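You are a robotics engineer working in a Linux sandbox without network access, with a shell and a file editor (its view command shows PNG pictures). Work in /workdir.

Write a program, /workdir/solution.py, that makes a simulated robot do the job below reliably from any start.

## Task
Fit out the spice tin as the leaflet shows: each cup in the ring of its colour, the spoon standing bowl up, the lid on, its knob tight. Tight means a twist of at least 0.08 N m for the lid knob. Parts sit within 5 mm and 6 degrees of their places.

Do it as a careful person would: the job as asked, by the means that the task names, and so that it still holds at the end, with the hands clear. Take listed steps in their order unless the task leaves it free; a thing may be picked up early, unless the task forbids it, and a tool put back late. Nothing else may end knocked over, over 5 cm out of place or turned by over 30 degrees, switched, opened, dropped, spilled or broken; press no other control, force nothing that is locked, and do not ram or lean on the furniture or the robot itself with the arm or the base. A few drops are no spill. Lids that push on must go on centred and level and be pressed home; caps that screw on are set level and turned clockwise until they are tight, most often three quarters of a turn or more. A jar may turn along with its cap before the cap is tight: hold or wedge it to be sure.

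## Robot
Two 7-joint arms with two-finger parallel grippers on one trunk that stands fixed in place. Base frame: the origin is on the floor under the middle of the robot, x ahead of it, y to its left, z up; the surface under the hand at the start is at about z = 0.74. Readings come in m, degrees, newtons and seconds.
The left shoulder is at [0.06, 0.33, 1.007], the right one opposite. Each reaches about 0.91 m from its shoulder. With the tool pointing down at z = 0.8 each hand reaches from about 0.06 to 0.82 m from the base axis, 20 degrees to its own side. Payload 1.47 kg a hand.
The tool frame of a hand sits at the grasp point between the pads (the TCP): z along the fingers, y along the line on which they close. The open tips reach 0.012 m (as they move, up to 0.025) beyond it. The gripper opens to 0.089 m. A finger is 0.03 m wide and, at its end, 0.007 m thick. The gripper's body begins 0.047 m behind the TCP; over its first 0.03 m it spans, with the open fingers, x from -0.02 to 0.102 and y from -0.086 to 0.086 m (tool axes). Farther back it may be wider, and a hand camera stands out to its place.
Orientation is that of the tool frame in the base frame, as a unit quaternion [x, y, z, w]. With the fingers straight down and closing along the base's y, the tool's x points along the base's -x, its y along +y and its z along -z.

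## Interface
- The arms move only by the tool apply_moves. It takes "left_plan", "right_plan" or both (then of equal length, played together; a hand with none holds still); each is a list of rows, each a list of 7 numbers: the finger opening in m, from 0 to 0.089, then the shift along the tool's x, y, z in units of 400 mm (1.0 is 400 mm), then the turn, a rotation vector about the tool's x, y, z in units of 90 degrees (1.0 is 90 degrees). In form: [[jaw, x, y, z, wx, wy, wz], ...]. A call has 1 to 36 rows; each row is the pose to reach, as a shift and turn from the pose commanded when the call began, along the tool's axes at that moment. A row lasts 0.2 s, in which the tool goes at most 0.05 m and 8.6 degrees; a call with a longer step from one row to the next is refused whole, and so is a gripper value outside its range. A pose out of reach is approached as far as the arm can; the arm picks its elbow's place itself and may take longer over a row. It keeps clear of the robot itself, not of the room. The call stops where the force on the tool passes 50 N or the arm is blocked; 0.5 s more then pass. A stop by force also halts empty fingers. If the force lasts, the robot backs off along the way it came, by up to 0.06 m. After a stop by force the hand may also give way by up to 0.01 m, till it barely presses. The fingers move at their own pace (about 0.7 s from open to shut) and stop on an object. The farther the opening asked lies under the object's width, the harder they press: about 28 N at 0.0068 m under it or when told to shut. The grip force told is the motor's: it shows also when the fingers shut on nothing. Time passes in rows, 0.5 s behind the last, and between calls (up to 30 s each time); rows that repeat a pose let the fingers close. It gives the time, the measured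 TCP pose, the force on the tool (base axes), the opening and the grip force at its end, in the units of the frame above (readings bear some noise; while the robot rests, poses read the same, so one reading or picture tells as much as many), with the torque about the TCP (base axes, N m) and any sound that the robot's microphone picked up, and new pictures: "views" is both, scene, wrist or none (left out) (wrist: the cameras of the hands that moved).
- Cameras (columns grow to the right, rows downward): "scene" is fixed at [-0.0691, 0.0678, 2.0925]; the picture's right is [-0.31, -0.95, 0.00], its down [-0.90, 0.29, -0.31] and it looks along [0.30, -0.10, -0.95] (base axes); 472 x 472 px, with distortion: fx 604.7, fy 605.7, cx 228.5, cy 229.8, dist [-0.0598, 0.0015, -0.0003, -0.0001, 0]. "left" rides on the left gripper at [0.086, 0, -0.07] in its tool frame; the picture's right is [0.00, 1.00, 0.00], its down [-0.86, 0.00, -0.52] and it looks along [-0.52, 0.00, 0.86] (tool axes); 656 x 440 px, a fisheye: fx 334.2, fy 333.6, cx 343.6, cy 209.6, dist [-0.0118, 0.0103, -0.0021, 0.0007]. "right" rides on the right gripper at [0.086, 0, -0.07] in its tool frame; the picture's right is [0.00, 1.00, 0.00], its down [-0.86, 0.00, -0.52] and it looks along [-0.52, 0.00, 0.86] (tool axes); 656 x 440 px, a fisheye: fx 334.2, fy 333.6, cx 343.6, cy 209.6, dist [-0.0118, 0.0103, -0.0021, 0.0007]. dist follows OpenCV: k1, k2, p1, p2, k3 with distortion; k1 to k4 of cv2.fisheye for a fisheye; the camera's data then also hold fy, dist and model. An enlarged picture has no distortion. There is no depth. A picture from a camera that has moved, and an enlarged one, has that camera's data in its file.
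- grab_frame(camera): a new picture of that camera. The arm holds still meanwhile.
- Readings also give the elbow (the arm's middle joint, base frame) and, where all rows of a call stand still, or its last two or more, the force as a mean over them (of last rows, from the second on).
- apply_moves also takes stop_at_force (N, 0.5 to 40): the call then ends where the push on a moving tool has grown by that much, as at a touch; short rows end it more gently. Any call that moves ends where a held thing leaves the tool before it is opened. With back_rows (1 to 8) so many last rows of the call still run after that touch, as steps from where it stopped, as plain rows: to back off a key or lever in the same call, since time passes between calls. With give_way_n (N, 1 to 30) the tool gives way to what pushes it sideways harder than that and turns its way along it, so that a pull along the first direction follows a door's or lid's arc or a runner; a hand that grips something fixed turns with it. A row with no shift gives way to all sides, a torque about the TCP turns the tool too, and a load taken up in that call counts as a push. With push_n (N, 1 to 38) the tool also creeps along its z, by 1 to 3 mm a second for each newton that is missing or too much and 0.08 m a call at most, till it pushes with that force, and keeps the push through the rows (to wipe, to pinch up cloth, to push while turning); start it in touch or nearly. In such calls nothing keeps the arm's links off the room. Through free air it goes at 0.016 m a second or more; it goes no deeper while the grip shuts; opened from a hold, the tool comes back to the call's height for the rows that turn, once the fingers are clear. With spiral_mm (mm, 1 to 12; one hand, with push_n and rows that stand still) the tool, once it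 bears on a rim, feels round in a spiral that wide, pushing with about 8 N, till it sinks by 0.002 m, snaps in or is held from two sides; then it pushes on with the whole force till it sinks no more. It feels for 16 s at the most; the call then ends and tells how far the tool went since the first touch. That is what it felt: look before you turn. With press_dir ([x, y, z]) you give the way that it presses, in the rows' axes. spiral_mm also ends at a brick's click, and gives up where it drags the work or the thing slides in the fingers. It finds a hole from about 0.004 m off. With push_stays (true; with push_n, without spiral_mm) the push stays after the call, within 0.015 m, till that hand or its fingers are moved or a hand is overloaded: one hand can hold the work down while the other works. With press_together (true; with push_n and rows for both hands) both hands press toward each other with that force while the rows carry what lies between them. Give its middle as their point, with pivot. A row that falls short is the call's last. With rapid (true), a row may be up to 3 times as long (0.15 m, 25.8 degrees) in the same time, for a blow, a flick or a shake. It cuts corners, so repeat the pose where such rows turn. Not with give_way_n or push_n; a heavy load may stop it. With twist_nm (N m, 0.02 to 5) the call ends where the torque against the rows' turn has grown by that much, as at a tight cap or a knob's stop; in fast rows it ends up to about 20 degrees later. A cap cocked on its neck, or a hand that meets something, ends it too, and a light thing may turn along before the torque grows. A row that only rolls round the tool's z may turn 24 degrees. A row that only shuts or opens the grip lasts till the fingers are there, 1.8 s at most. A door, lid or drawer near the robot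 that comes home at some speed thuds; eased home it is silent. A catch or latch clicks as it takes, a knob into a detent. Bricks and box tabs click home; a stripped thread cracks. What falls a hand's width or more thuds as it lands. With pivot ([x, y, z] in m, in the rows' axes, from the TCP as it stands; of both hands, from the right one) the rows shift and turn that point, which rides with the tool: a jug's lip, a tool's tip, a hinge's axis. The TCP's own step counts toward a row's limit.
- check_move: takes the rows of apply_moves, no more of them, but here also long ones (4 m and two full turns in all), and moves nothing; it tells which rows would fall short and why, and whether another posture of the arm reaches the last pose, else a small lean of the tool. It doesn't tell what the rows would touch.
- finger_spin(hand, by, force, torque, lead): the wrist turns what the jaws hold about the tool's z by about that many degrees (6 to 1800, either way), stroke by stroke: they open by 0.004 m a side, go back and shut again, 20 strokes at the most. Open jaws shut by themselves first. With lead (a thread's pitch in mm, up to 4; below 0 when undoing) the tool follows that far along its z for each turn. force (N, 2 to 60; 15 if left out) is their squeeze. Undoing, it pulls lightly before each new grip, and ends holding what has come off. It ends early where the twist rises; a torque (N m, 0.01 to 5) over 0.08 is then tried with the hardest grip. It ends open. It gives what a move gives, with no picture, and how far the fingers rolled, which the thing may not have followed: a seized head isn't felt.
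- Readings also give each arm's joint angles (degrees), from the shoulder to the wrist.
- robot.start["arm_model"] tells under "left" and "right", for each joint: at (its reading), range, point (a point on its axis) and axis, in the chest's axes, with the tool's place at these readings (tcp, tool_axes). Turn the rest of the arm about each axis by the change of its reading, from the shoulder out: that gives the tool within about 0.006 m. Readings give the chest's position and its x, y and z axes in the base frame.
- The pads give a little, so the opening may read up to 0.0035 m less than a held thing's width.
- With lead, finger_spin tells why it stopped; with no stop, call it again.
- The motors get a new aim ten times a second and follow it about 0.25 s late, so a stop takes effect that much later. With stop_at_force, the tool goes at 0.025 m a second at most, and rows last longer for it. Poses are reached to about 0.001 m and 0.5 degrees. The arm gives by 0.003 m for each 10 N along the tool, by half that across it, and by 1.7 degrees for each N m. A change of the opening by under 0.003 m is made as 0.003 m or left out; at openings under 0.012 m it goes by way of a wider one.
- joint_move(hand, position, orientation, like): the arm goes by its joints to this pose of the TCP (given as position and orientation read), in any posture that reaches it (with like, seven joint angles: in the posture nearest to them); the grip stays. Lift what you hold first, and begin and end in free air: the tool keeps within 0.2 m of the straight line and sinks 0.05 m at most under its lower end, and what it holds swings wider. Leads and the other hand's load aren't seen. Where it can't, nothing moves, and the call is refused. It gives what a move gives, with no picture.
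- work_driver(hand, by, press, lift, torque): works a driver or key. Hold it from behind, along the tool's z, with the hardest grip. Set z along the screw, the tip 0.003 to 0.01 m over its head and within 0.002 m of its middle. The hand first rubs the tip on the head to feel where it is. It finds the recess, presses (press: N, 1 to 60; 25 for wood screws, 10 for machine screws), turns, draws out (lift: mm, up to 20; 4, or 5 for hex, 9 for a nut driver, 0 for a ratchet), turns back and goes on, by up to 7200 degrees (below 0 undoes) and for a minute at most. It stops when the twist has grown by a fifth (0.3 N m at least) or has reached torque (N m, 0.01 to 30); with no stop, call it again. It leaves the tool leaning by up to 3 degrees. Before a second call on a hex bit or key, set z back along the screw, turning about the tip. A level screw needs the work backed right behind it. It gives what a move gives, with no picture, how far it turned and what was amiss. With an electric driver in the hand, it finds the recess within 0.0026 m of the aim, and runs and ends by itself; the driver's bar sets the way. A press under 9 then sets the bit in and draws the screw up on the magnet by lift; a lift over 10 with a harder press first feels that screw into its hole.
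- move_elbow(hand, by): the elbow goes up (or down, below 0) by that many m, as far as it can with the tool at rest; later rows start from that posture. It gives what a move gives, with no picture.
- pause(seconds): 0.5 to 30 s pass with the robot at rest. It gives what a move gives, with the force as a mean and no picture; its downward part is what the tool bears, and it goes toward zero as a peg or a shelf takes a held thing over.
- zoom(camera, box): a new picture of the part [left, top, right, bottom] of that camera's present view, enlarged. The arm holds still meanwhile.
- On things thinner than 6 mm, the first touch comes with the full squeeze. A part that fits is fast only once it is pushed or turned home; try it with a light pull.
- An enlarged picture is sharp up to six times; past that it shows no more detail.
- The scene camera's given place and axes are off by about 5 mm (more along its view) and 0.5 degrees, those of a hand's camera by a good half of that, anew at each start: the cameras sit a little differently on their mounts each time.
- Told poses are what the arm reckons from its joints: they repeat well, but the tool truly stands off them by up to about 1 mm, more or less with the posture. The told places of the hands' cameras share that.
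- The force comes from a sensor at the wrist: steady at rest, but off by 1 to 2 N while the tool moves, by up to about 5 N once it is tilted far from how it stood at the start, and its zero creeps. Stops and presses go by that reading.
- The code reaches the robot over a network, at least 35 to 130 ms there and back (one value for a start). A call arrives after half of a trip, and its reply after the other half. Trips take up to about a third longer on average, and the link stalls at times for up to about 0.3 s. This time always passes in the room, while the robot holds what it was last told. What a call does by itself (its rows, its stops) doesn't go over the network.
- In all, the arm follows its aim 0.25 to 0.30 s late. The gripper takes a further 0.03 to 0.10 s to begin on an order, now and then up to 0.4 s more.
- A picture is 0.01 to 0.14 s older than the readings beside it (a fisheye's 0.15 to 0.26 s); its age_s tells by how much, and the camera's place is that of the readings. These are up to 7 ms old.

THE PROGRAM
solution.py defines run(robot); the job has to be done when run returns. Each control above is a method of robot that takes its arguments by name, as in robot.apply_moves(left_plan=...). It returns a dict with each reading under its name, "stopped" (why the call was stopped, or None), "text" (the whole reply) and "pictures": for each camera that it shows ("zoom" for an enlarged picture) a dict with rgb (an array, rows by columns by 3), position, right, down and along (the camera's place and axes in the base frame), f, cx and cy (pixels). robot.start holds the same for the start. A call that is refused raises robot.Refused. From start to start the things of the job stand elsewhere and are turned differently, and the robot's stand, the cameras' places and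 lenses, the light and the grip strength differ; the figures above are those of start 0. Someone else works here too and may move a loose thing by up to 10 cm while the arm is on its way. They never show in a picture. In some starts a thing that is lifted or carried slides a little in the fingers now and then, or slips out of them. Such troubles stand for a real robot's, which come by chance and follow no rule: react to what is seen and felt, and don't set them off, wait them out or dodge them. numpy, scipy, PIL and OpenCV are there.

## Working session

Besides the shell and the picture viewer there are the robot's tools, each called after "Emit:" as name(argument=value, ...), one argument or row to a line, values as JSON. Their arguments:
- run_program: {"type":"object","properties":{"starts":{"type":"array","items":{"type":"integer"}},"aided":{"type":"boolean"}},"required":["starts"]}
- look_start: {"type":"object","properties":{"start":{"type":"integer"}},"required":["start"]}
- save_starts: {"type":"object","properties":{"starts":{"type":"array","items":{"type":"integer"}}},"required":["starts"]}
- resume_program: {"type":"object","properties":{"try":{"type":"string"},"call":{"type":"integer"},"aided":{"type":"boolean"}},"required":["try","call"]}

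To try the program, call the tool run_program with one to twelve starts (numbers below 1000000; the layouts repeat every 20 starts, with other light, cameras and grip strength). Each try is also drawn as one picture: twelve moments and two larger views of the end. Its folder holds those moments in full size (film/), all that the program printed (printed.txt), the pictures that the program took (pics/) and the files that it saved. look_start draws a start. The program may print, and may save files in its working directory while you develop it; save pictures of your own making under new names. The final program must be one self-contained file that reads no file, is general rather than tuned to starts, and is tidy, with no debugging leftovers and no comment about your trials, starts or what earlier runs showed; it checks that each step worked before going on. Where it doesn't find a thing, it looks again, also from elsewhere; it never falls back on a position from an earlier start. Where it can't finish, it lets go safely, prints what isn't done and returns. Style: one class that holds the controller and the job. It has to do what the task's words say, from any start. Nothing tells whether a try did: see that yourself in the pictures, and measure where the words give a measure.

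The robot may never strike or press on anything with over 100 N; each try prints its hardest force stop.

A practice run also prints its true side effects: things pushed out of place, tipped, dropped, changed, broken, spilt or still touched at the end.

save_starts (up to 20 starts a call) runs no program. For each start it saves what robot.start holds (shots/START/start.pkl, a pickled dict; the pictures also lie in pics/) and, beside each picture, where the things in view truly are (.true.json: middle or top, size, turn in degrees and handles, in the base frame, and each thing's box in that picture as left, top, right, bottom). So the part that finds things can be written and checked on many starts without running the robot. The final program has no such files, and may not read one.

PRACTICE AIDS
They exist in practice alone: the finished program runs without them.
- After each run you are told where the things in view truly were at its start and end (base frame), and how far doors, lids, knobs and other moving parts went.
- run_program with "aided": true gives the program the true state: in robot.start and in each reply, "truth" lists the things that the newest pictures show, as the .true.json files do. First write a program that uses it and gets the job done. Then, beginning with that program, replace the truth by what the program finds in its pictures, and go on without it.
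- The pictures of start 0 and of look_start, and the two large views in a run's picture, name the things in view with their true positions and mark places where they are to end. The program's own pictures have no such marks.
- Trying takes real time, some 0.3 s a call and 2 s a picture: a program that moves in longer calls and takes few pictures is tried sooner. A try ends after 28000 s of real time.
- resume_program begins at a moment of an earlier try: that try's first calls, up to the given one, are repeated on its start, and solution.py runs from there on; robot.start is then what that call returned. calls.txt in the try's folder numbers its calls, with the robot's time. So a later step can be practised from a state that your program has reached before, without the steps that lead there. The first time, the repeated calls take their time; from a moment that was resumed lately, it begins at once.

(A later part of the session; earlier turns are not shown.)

```bash
cd /workdir; cat > tab2.py <<'E'
import json,pickle,numpy as np
def truth(s):
    T={}
    for c in ['scene','left','right']:
        for t in json.load(open(f'shots/{s}/pics/000_{c}.true.json'))['things']: T[t['name']]=t
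    return T
if __name__=='__main__':
  for s in range(20):
    T=truth(s)
    b=np.array(T['spice tin']['centre'])
    o=[]
    for n,t in T.items():
        if n in('spice tin',): continue
        c=np.round((np.array(t['centre'])-b)*1000).astype(int)
        o.append(f"{n.replace('spice ','').replace(' cup','')[:7]}({c[0]},{c[1]}"+(f",y{t.get('yaw',0):.0f}" if 'cup' not in n[4:] else '')+(f",T{t['tilt']}" if t.get('tilt') else '')+")")
    print(s,b,T['spice tin']['yaw'],' '.join(o))
E
python3 tab2.py
```

```text
0 [ 0.456 -0.06   0.78 ] -90.0 cup fra(0,240,y-90) turmeri(-203,-190) chilli(-155,138) cardamo(-171,-330) salt(-195,306) pepperc(-179,15) masala(-174,220) clove(-180,-94) spoon(-95,-125,y-90) tin lid(-7,-257,y-176) lid kno(-95,128,y-90) board(-50,0,y-90) yellow (120,525,y0) tin lea(274,-44,y-99)
1 [ 0.556 -0.16   0.78 ] -90.0 cup fra(0,240,y-90) turmeri(-215,-163,T20) chilli(-199,91) cardamo(-192,-254) salt(-199,328) pepperc(-162,0) masala(-169,170) clove(-162,-88) spoon(-95,-125,y-90) tin lid(0,-245,y-90) lid kno(-95,128,y-90) board(-50,0,y-90) yellow (120,525,y0)
2 [ 0.556 -0.16   0.78 ] -90.0 cup fra(0,240,y-90) turmeri(-179,-194) chilli(-162,88) cardamo(-196,-311) salt(-132,217) pepperc(-186,-2) masala(-216,174,T20) clove(-162,-88) spoon(-95,-125,y-90) tin lid(0,-245,y-90) lid kno(-95,128,y-90) board(-50,0,y-90) tin lea(278,24,y-81)
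3 [ 0.456 -0.11   0.78 ] -90.0 cup fra(9,274,y-112) turmeri(-180,-176) chilli(-197,90) cardamo(-162,-264) salt(-203,286) pepperc(-203,2) masala(-214,194,T22) clove(-162,-88) spoon(-95,-125,y-90) tin lid(0,-245,y-90) lid kno(-95,128,y-90) board(-50,0,y-90) yellow (120,525,y0)
4 [ 0.456 -0.01   0.78 ] -90.0 cup fra(0,240,y-90) turmeri(-199,-181) chilli(-162,88) cardamo(-200,-283) salt(-214,337,T23) pepperc(-162,0) masala(-183,173) clove(-162,-88) spoon(-95,-125,y-90) tin lid(0,-245,y-90) lid kno(-95,128,y-90) board(-50,0,y-90) yellow (120,525,y0) tin lea(299,-19,y-87)
5 [ 0.456 -0.16   0.78 ] -90.0 cup fra(0,240,y-90) turmeri(-179,-250) chilli(-215,118,T20) cardamo(-143,-348) salt(-153,349) pepperc(-162,0) masala(-164,232) clove(-184,-161) spoon(-95,-125,y-90) tin lid(0,-245,y-90) lid kno(-139,139,y0) tin lea(237,-21,y-85) board(-50,0,y-90) yellow (120,525,y0)
6 [ 0.456 -0.01   0.78 ] -90.0 cup fra(0,240,y-90) turmeri(-162,-176) chilli(-162,88) cardamo(-142,-288) salt(-150,251) pepperc(-174,-9) masala(-162,176) clove(-162,-88) spoon(-95,-125,y-90) tin lid(0,-245,y-90) lid kno(-170,321,y-18) yellow (120,525,y0) board(-50,0,y-90) tin lea(263,-46,y-89)
7 [ 0.606 -0.11   0.78 ] -90.0 cup fra(-28,267,y87) turmeri(-192,-219) chilli(-162,88) cardamo(-167,-333) salt(-189,301) pepperc(-197,-2) masala(-181,181) clove(-200,-98) spoon(-95,-125,y-90) tin lid(0,-245,y-90) lid kno(-95,128,y-90) board(-50,0,y-90)
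8 [ 0.506 -0.01   0.78 ] -90.0 cup fra(0,240,y-90) turmeri(-192,-180) chilli(-162,88) cardamo(-141,-247) salt(-149,289) pepperc(-162,0) masala(-193,167) clove(-181,-99) spoon(-95,-125,y-90) tin lid(0,-245,y-90) lid kno(-95,128,y-90) board(-50,0,y-90) tin lea(255,127,y-97) yellow (120,525,y0)
9 [ 0.506 -0.01   0.78 ] -90.0 cup fra(0,240,y-90) turmeri(-162,-176) chilli(-168,73) cardamo(-177,-299) salt(-132,274) pepperc(-159,-14) masala(-215,241,T21) clove(-162,-88) spoon(-95,-125,y-90) tin lid(0,-245,y-90) lid kno(-95,128,y-90) board(-50,0,y-90) yellow (120,525,y0)
10 [ 0.556 -0.11   0.78 ] -90.0 cup fra(-1,264,y92) turmeri(-186,-187) chilli(-191,84) cardamo(-171,-284) salt(-163,278) pepperc(-162,0) masala(-199,169) clove(-162,-88) spoon(-95,-125,y-90) tin lid(0,-245,y-90) lid kno(-95,128,y-90) board(-50,0,y-90)
11 [ 0.556 -0.06   0.78 ] -90.0 cup fra(0,240,y-90) turmeri(-162,-176) chilli(-204,134) cardamo(-145,-278) salt(-163,335) pepperc(-192,12) masala(-124,243) clove(-194,-95) spoon(-95,-125,y-90) tin lid(0,-245,y-90) lid kno(-95,128,y-90) board(-50,0,y-90) tin lea(291,-57,y-81)
12 [ 0.606 -0.01   0.78 ] -90.0 cup fra(0,240,y-90) turmeri(-215,-203,T20) chilli(-178,111) cardamo(-186,-312) salt(-176,341) pepperc(-154,28) masala(-162,176) clove(-162,-88) spoon(-95,-125,y-90) tin lid(0,-245,y-90) lid kno(-95,128,y-90) board(-50,0,y-90) yellow (120,525,y0)
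13 [0.556 0.04  0.78 ] -90.0 cup fra(0,240,y-90) turmeri(-162,-176) chilli(-162,88) cardamo(-183,-259) salt(-183,290) pepperc(-162,0) masala(-174,202) clove(-162,-88) spoon(-95,-125,y-90) tin lid(-4,-274,y-94) lid kno(-95,128,y-90) board(-50,0,y-90) tin lea(271,-20,y-76)
14 [ 0.556 -0.06   0.78 ] -90.0 cup fra(0,240,y-90) turmeri(-173,-342) chilli(-195,258) cardamo(-162,-264) salt(-166,341) pepperc(-162,0) masala(-193,185) clove(-177,-161) spoon(-95,-125,y-90) tin lid(0,-245,y-90) lid kno(-95,128,y-90) board(-50,0,y-90) tin lea(315,-73,y-101)
15 [ 0.506 -0.11   0.78 ] -90.0 cup fra(0,240,y-90) turmeri(-162,-176) chilli(-179,77) cardamo(-216,-269,T19) salt(-200,318) pepperc(-162,0) masala(-214,178,T22) clove(-180,-82) spoon(-95,-125,y-90) tin lid(0,-245,y-90) lid kno(-131,190,y110) board(-50,0,y-90) yellow (120,525,y0) tin lea(311,-81,y-103)
16 [ 0.456 -0.01   0.78 ] -90.0 cup fra(-12,207,y6) turmeri(-162,-328) chilli(-162,88) cardamo(-139,-214) salt(-217,251,T19) pepperc(-195,-11) masala(-162,176) clove(-203,-105) spoon(-95,-125,y-90) tin lid(0,-245,y-90) lid kno(-196,349,y153) board(-50,0,y-90) tin lea(258,-110,y-99)
17 [ 0.556 -0.06   0.78 ] -90.0 cup fra(0,240,y-90) turmeri(-162,-176) chilli(-162,88) cardamo(-147,-298) salt(-133,268) pepperc(-162,0) masala(-162,176) clove(-203,-80) spoon(-95,-125,y-90) tin lid(0,-245,y-90) lid kno(-95,128,y-90) board(-50,0,y-90)
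18 [ 0.506 -0.11   0.78 ] -90.0 cup fra(0,240,y-90) turmeri(-173,-135) chilli(-162,88) cardamo(-196,-316) salt(-131,299) pepperc(-162,0) masala(-162,176) clove(-165,-244) spoon(-95,-125,y-90) tin lid(0,-245,y-90) lid kno(-95,128,y-90) board(-50,0,y-90) tin lea(306,48,y-106) yellow (120,525,y0)
19 [ 0.556 -0.16   0.78 ] -90.0 cup fra(7,217,y-176) turmeri(-158,-221) chilli(-162,88) cardamo(-188,-348) salt(-162,336) pepperc(-177,-25) masala(-203,255) clove(-158,-102) spoon(-95,-125,y-90) tin lid(0,-245,y-90) lid kno(-126,244,y-106) board(-50,0,y-90)
```

View /workdir/pics/all_scene.png

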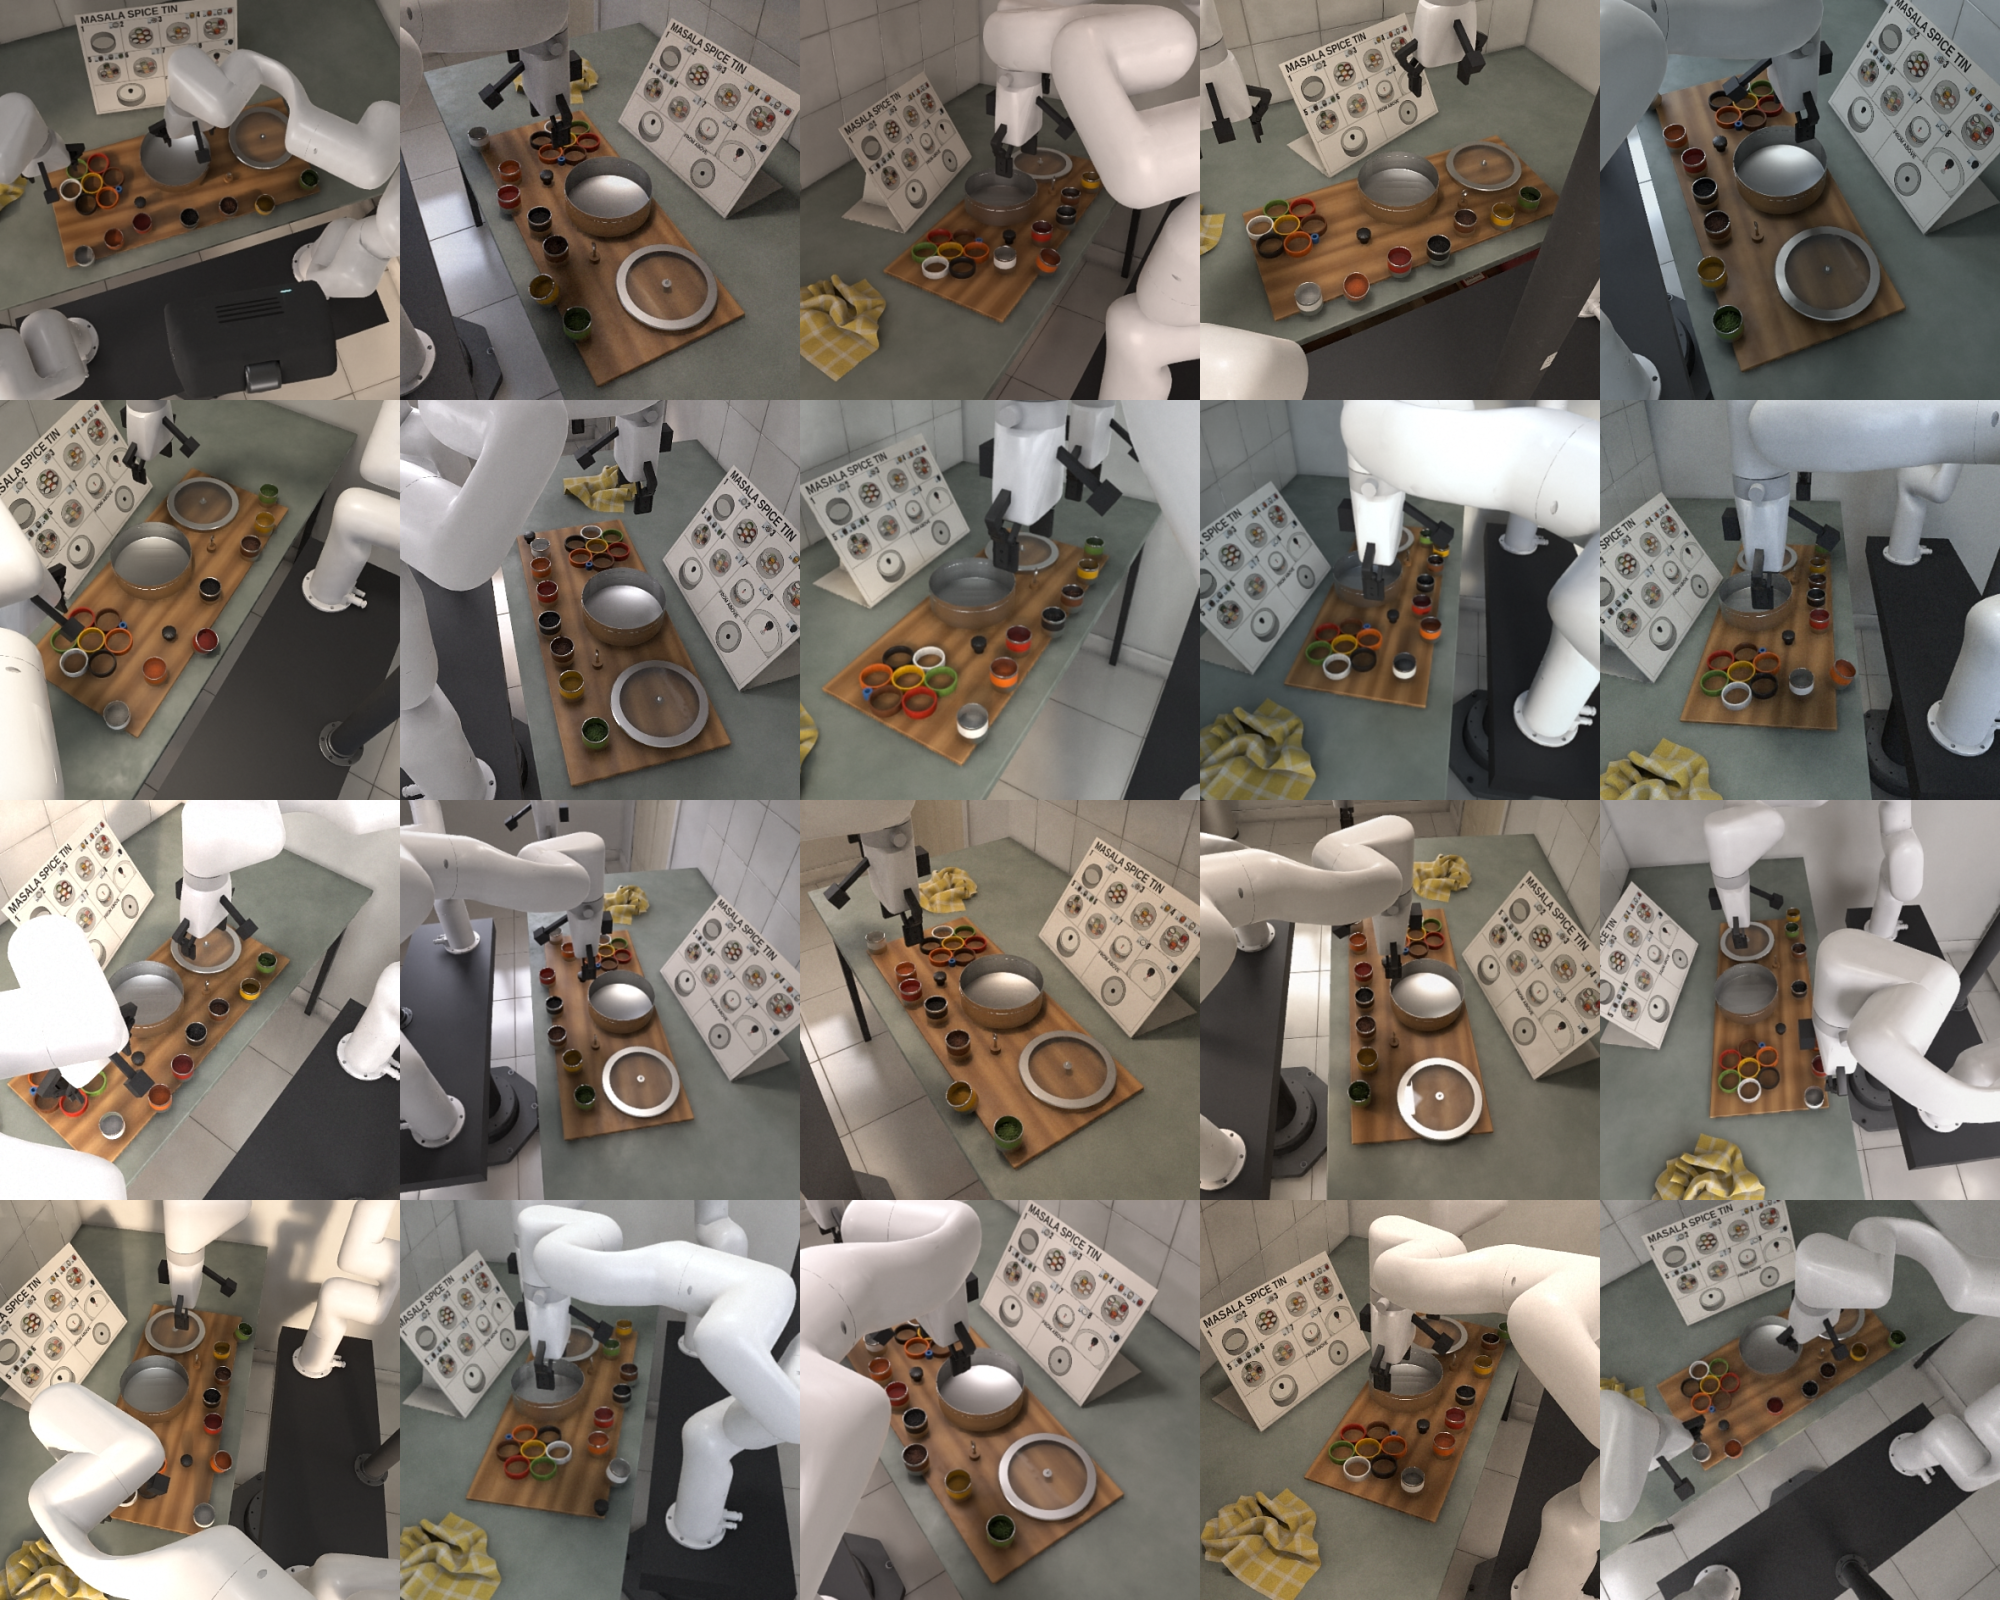

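```bash
cd /workdir; cat > base.py <<'E'
import numpy as np, cv2, pickle, time
from scipy.spatial.transform import Rotation as Rot
DOWN=np.array([[-1,0,0],[0,1,0],[0,0,-1.0]])
def Rz(a): return Rot.from_euler('z',a,degrees=True).as_matrix()
def Ry(a): return Rot.from_euler('y',a,degrees=True).as_matrix()
def Rx(a): return Rot.from_euler('x',a,degrees=True).as_matrix()
class B:
    def __init__(s,robot):
        s.r=robot; s.last=robot.start
        s.p={h:np.array(robot.start[h+'_position']) for h in('left','right')}
        s.R={h:Rot.from_quat(robot.start[h+'_orientation']).as_matrix() for h in('left','right')}
        s.jaw={h:robot.start[h+'_finger_gap'] for h in('left','right')}
        s.n=0
    def go(s,h,p=None,R=None,jaw=None,step=0.045,rstep=8,hold=0,**kw):
        p=s.p[h] if p is None else np.array(p,float); R=s.R[h] if R is None else R
        if jaw is not None: s.jaw[h]=jaw
        d=s.R[h].T@(p-s.p[h]); w=Rot.from_matrix(s.R[h].T@R).as_rotvec(degrees=True)
        n=max(1,int(np.ceil(max(np.linalg.norm(d)/step,np.linalg.norm(w)/rstep))))
        rows=[[float(min(s.jaw[h],0.089)),*(d*k/n/0.4).tolist(),*(w*k/n/90).tolist()] for k in range(1,n+1)]
        rows+= [rows[-1]]*hold
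        o=s.r.apply_moves(**{h+'_plan':rows},**kw); s.last=o
        s.p[h]=p; s.R[h]=R
        if o['stopped']:
            s.p[h]=np.array(o[h+'_position']); s.R[h]=Rot.from_quat(o[h+'_orientation']).as_matrix()
        return o
    def snap(s,cam,name,box=None):
        o=s.r.zoom(camera=cam,box=box) if box else s.r.grab_frame(camera=cam)
        p=o['pictures']['zoom' if box else cam]
        cv2.imwrite(name+'.png',p['rgb'][:,:,::-1]); pickle.dump(o,open(name+'.pkl','wb'))
        return o
E
cat base.py > solution.py; cat >> solution.py <<'E'
def run(robot):
    b=B(robot)
    print(b.go('left',[0.35,0.4,1.05])['text'])
    print(b.go('right',[0.45,-0.08,0.98],Ry(-35)@DOWN)['text'])
    o=b.snap('right','a')
    print(o['text'])
    o=b.snap('right','b',[150,60,530,340]); print(o['text'],{k:v for k,v in o['pictures']['zoom'].items() if k!='rgb'},o['pictures']['zoom']['rgb'].shape)
    b.go('right',[0.3,-0.45,1.05],DOWN)
    o=b.snap('scene','c',[80,0,290,140]); print(o['text'])
    o=b.snap('scene','d',[90,20,190,120]); 
    o=b.snap('scene','e',[180,0,280,100]); 
E
```

```text
(no output)
```

Emit:
run_program(
  starts=[0],
  aided=true,
)

```text
start 0: the program ran to its end; ended at 6 s after 8 calls; force stops 0; side effects: none; picture: runs/003_start0/film.png
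truly, at the start (base frame, m): cup frame middle [0.456, 0.18, 0.757], turned -90.0 degrees; turmeric cup middle [0.253, -0.25, 0.771], turned 149.0 degrees; chilli cup middle [0.301, 0.078, 0.771], turned -93.0 degrees; cardamom cup middle [0.285, -0.39, 0.771], turned 126.0 degrees; salt cup middle [0.261, 0.246, 0.771], turned 64.0 degrees; peppercorn cup middle [0.277, -0.045, 0.771], turned -178.0 degrees; masala cup middle [0.282, 0.16, 0.771], turned 97.0 degrees; clove cup middle [0.276, -0.154, 0.771], turned 74.0 degrees; spice spoon middle [0.361, -0.185, 0.777], turned -90.0 degrees; spice tin lid middle [0.449, -0.317, 0.763], turned -176.0 degrees; lid knob middle [0.361, 0.068, 0.763], turned -90.0 degrees; spice tin middle [0.456, -0.06, 0.78], turned -90.0 degrees; spice board middle [0.406, -0.06, 0.751], turned -90.0 degrees; yellow napkin middle [0.576, 0.465, 0.756], its own corners [[0.617, 0.5, 0.741], [0.66, 0.397, 0.75], [0.583, 0.336, 0.741], [0.444, 0.572, 0.741]], 34% lying open; spice tin leaflet middle [0.73, -0.104, 0.873], turned -99.0 degrees
truly, at the end (base frame, m): cup frame middle [0.456, 0.18, 0.757], turned -90.0 degrees; turmeric cup middle [0.253, -0.25, 0.771], turned 149.0 degrees; chilli cup middle [0.301, 0.078, 0.771], turned -93.0 degrees; cardamom cup middle [0.285, -0.39, 0.771], turned 126.0 degrees; salt cup middle [0.261, 0.246, 0.771], turned 64.0 degrees; peppercorn cup middle [0.277, -0.045, 0.771], turned -178.0 degrees; masala cup middle [0.282, 0.16, 0.771], turned 97.0 degrees; clove cup middle [0.276, -0.154, 0.771], turned 74.0 degrees; spice spoon middle [0.361, -0.185, 0.777], turned -90.0 degrees; spice tin lid middle [0.449, -0.317, 0.763], turned -176.0 degrees; lid knob middle [0.361, 0.068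, 0.763], turned -90.0 degrees; yellow napkin middle [0.576, 0.465, 0.756], its own corners [[0.617, 0.5, 0.741], [0.66, 0.397, 0.75], [0.583, 0.336, 0.741], [0.444, 0.572, 0.741]], 34% lying open
clock: 1.4
left_position: [0.3496, 0.3996, 1.0503]
left_orientation: [0.0, 1.0, -0.002, 0.002]
left_ft_force: [-0.2, 0.0, 0.2]
left_moment: [-0.01, -0.02, 0.0]
left_finger_gap: 0.0888
left_gripper_force: 0.0
left_joint angles: [62.9, -63.6, -43.7, 131.3, -39.0, 100.8, -148.9]
left_elbow: [-0.0191, 0.565, 1.1709]
right_position: [0.384, -0.077, 1.0702]
right_orientation: [0.0, 1.0, 0.001, 0.001]
right_ft_force: [0.0, -0.1, -0.2]
right_moment: [0.0, -0.01, 0.01]
right_finger_gap: 0.0888
right_gripper_force: 0.0
right_joint angles: [43.6, -13.3, -4.9, 113.9, -1.1, 79.3, -140.9]
right_elbow: [0.051, -0.345, 1.3039]
left joints allow a turn about the tool's z of: [70.0, -360.0]
chest position: [-0.0001, -0.0002, 1.007]
chest axes: [[1.0, 0.0001, 0.0], [-0.0001, 1.0, 0.0001], [0.0, -0.0001, 1.0]]
clock: 3.0
left_position: [0.3496, 0.3996, 1.0503]
left_orientation: [0.0, 1.0, 0.0, 0.001]
left_ft_force: [0.3, 0.3, 0.2]
left_moment: [-0.04, 0.04, -0.01]
left_finger_gap: 0.0888
left_gripper_force: 0.0
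left_joint angles: [63.0, -63.4, -43.6, 131.2, -39.0, 100.9, -148.9]
left_elbow: [-0.019, 0.5649, 1.1718]
right_position: [0.4497, -0.0802, 0.98]
right_orientation: [-0.001, 0.955, -0.001, 0.297]
right_ft_force: [-0.5, 0.3, -0.2]
right_moment: [-0.03, -0.08, -0.03]
right_finger_gap: 0.0888
right_gripper_force: 0.1
right_joint angles: [33.6, -17.0, 4.5, 142.5, -38.5, 32.1, -112.8]
right_elbow: [0.028, -0.346, 1.303]
right joints allow a turn about the tool's z of: [360.0, -70.0]
chest position: [-0.0001, -0.0002, 1.007]
chest axes: [[1.0, 0.0, 0.0], [0.0, 1.0, 0.0], [0.0, 0.0, 1.0]]
taken
1.41 times; it has an f, cx and cy of its own {'position': array([ 0.3382, -0.0795,  0.9876]), 'right': array([-1.5e-03,  1.0e+00,  1.0e-04]), 'down': array([4.113e-01, 6.000e-04, 9.116e-01]), 'along': array([ 0.9116,  0.0015, -0.4113]), 'f': 469.9, 'cx': 335.9, 'cy': 347.0, 'age_s': 0.233} (656, 656, 3)
2.22 times; it has an f, cx and cy of its own
```

```bash
cd /workdir; ls -R runs/003_start0; cat runs/003_start0/calls.txt
```

```text
runs/003_start0:
a.pkl
a.png
b.pkl
b.png
c.pkl
c.png
calls.txt
d.pkl
d.png
e.pkl
e.png
film
film.png
pics
printed.txt
solution.py

runs/003_start0/film:
00_0s.png
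01_0s.png
02_0s.png
03_6s.png
04_6s.png
05_6s.png
06_6s.png
07_6s.png
08_6s.png
09_6s.png
10_6s.png
11_6s.png

runs/003_start0/pics:
000_left.json
000_left.png
000_right.json
000_right.png
000_scene.json
000_scene.png
003_right.json
003_right.png
004_zoom.json
004_zoom.png
007_zoom.json
007_zoom.png
008_zoom.json
008_zoom.png
009_zoom.json
009_zoom.png
1 1.4 s apply_moves
2 3.0 s apply_moves
3 3.0 s grab_frame
4 3.1 s zoom
5 5.8 s apply_moves
6 5.8 s zoom
7 5.9 s zoom
8 5.9 s zoom
```

View /workdir/runs/003_start0/b.png

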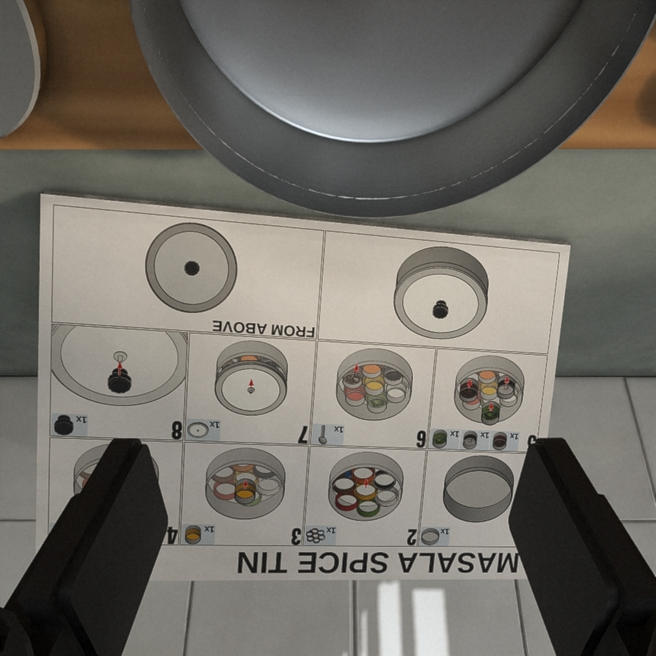

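View /workdir/runs/003_start0/c.png

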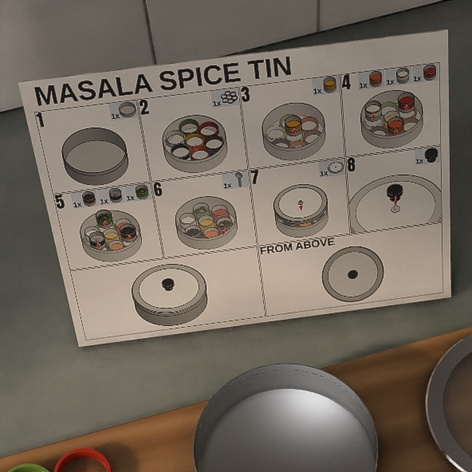

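View /workdir/runs/003_start0/film.png

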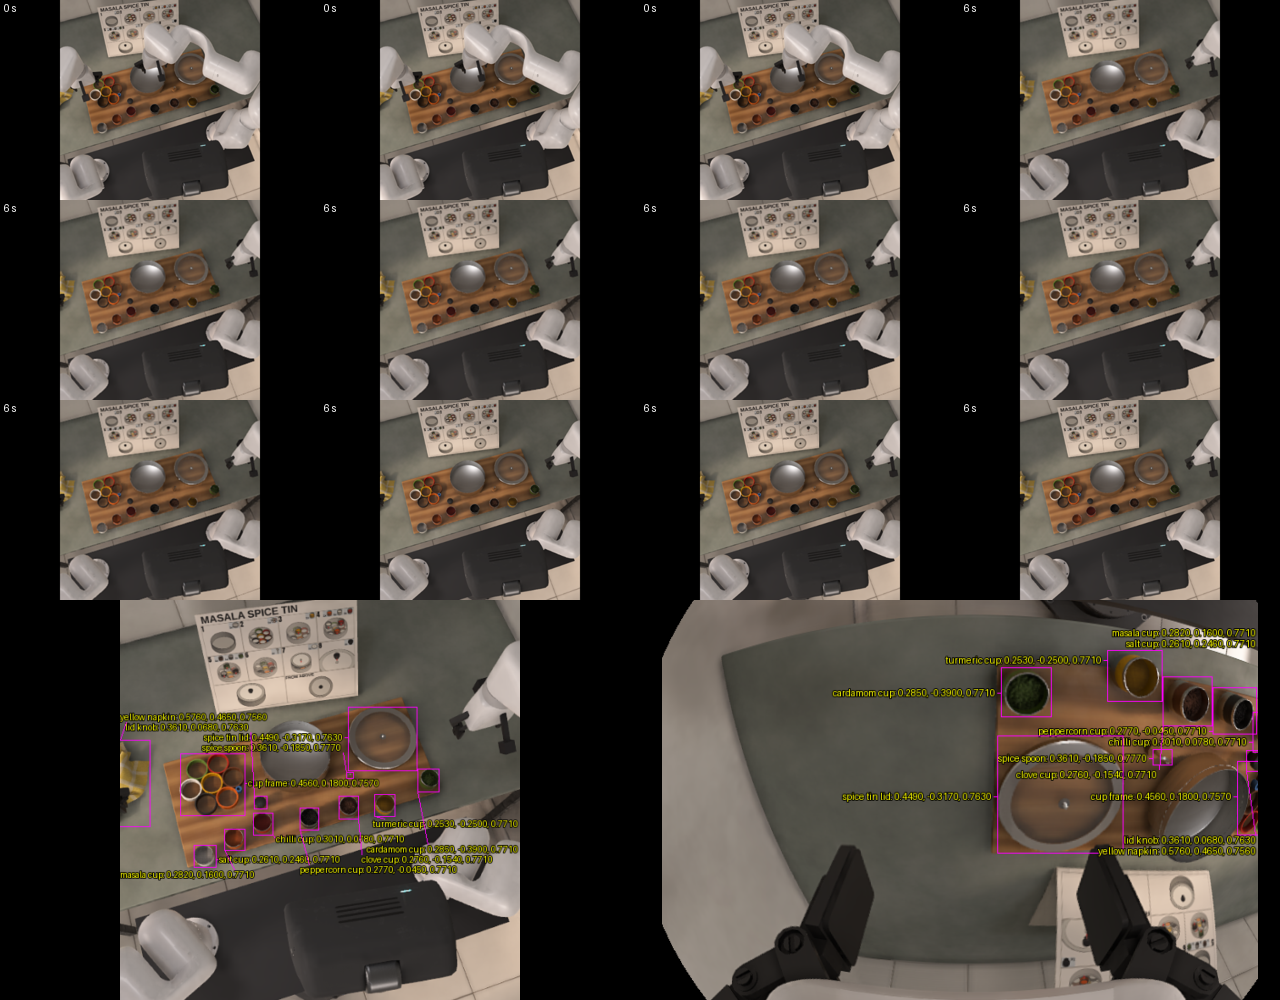

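```bash
cd /workdir; cat base.py > solution.py; cat >> solution.py <<'E'
def pix(p,P):
    d=np.array(P)-p['position']; c=np.array([d@p['right'],d@p['down'],d@p['along']])
    r=np.hypot(c[0],c[1]); th=np.arctan2(r,c[2]); k=p['dist']
    td=th*(1+k[0]*th**2+k[1]*th**4+k[2]*th**6+k[3]*th**8)
    return p['cx']+p['f']*td*c[0]/r,p['cy']+p['fy']*td*c[1]/r
def run(robot):
    b=B(robot)
    def zoomat(h,P,half,name):
        p=robot.grab_frame(camera=h)['pictures'][h]
        u,v=pix(p,P)
        try: b.snap(h,name,[int(max(0,u-half)),int(max(0,v-half)),int(min(655,u+half)),int(min(439,v+half))])
        except robot.Refused as e: print(name,e)
    b.go('left',[0.35,0.4,1.05])
    b.go('right',[0.45,-0.08,0.98],Ry(-35)@DOWN)
    b.go('right',[0.52,-0.08,1.06],Ry(-35)@DOWN)
    b.snap('right','a')
    b.snap('right','l1',[150,120,350,320])
    b.snap('right','l2',[300,120,500,320])
    b.go('right',[0.42,-0.185,0.9],DOWN)
    b.go('right',[0.40,-0.185,0.85],DOWN)
    zoomat('right',[0.361,-0.185,0.777],70,'spoon1')
    b.go('right',[0.33,-0.185,0.85],DOWN)
    zoomat('right',[0.361,-0.185,0.777],80,'spoon2')
    b.go('right',[0.361,-0.16,0.87],Rz(-70)@DOWN)
    zoomat('right',[0.361,-0.185,0.777],80,'spoon3')
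    b.go('right',[0.43,-0.317,0.86],DOWN)
    b.go('right',[0.43,-0.317,0.82],DOWN)
    zoomat('right',[0.449,-0.317,0.77],60,'lid1')
    zoomat('right',[0.449,-0.317,0.77],210,'lid2')
    b.go('right',[0.33,-0.39,0.9],DOWN)
    b.go('right',[0.27,-0.39,0.84],DOWN)
    zoomat('right',[0.285,-0.39,0.77],100,'cup1')
    zoomat('right',[0.38,-0.32,0.76],100,'lid3')
    b.go('right',[0.3,-0.45,1.05],DOWN)
    b.go('left',[0.5,0.18,0.88],DOWN)
    zoomat('left',[0.456,0.18,0.76],200,'frame1')
    b.go('left',[0.40,0.18,0.84],DOWN)
    zoomat('left',[0.456,0.18,0.76],200,'frame2')
    b.go('left',[0.33,0.068,0.85],DOWN)
    zoomat('left',[0.361,0.068,0.76],60,'knob1')
    zoomat('left',[0.456,-0.06,0.76],160,'tin1')
    b.go('left',[0.40,0.12,0.85],DOWN)
    zoomat('left',[0.41,0.125,0.76],70,'frame3')
    b.go('left',[0.40,0.12,0.95],DOWN)
    b.go('left',[0.50,-0.06,0.92],DOWN)
    zoomat('left',[0.456,-0.06,0.76],200,'tin2')
E
```

```text
(no output)
```

Emit:
run_program(
  starts=[0],
  aided=true,
)

```text
start 0: the program ran to its end; ended at 28 s after 47 calls; force stops 0; side effects: none; picture: runs/004_start0/film.png
truly, at the start (base frame, m): cup frame middle [0.456, 0.18, 0.757], turned -90.0 degrees; turmeric cup middle [0.253, -0.25, 0.771], turned 149.0 degrees; chilli cup middle [0.301, 0.078, 0.771], turned -93.0 degrees; cardamom cup middle [0.285, -0.39, 0.771], turned 126.0 degrees; salt cup middle [0.261, 0.246, 0.771], turned 64.0 degrees; peppercorn cup middle [0.277, -0.045, 0.771], turned -178.0 degrees; masala cup middle [0.282, 0.16, 0.771], turned 97.0 degrees; clove cup middle [0.276, -0.154, 0.771], turned 74.0 degrees; spice spoon middle [0.361, -0.185, 0.777], turned -90.0 degrees; spice tin lid middle [0.449, -0.317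, 0.763], turned -176.0 degrees; lid knob middle [0.361, 0.068, 0.763], turned -90.0 degrees; spice tin middle [0.456, -0.06, 0.78], turned -90.0 degrees; spice board middle [0.406, -0.06, 0.751], turned -90.0 degrees; yellow napkin middle [0.576, 0.465, 0.756], its own corners [[0.617, 0.5, 0.741], [0.66, 0.397, 0.75], [0.583, 0.336, 0.741], [0.444, 0.572, 0.741]], 34% lying open; spice tin leaflet middle [0.73, -0.104, 0.873], turned -99.0 degrees
truly, at the end (base frame, m): cup frame middle [0.456, 0.18, 0.757], turned -90.0 degrees; turmeric cup middle [0.253, -0.25, 0.771], turned 149.0 degrees; chilli cup middle [0.301, 0.078, 0.771], turned -93.0 degrees; cardamom cup middle [0.285, -0.39, 0.771], turned 126.0 degrees; salt cup middle [0.261, 0.246, 0.771], turned 64.0 degrees; peppercorn cup middle [0.277, -0.045, 0.771], turned -178.0 degrees; masala cup middle [0.282, 0.16, 0.771], turned 97.0 degrees; clove cup middle [0.276, -0.154, 0.771], turned 74.0 degrees; spice spoon middle [0.361, -0.185, 0.777], turned -90.0 degrees; spice tin lid middle [0.449, -0.317, 0.763], turned -176.0 degrees; lid knob middle [0.361, 0.068, 0.763], turned -90.0 degrees; spice tin middle [0.456, -0.06, 0.78], turned -90.0 degrees; spice board middle [0.406, -0.06, 0.751], turned -90.0 degrees; spice tin leaflet middle [0.73, -0.104, 0.873], turned -99.0 degrees
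```

```bash
cd /workdir; cat > mont.py <<'E'
import sys,cv2,numpy as np
def mont(out,files,cols=3,size=520):
    ims=[]
    for f in files:
        im=cv2.imread(f) if isinstance(f,str) else f
        k=size/max(im.shape[:2]); im=cv2.resize(im,None,fx=k,fy=k,interpolation=cv2.INTER_AREA if k<1 else cv2.INTER_CUBIC)
        if isinstance(f,str): cv2.putText(im,f.split('/')[-1][:-4],(4,16),0,0.5,(0,255,255),1)
        ims.append(im)
    H=max(i.shape[0] for i in ims); W=max(i.shape[1] for i in ims)
    ims=[cv2.copyMakeBorder(i,0,H-i.shape[0],0,W-i.shape[1],0) for i in ims]
    cols=min(cols,len(ims))
    while len(ims)%cols: ims.append(np.zeros_like(ims[0]))
    cv2.imwrite(out,np.vstack([np.hstack(ims[i:i+cols]) for i in range(0,len(ims),cols)]))
if __name__=='__main__': mont(sys.argv[1],sys.argv[4:],int(sys.argv[2]),int(sys.argv[3]))
E
cd runs/004_start0; python3 -c "
import cv2,numpy as np
a=[cv2.imread(f)[::-1,::-1] for f in ['l2.png','l1.png']]
cv2.imwrite('/workdir/pics/leaf.png',np.hstack(a))"; python3 ../../mont.py ../../pics/m1.png 3 520 spoon1.png spoon2.png spoon3.png lid1.png lid2.png lid3.png;  python3 ../../mont.py ../../pics/m2.png 3 520 cup1.png frame1.png frame2.png frame3.png knob1.png tin2.png
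```

```text
(no output)
```

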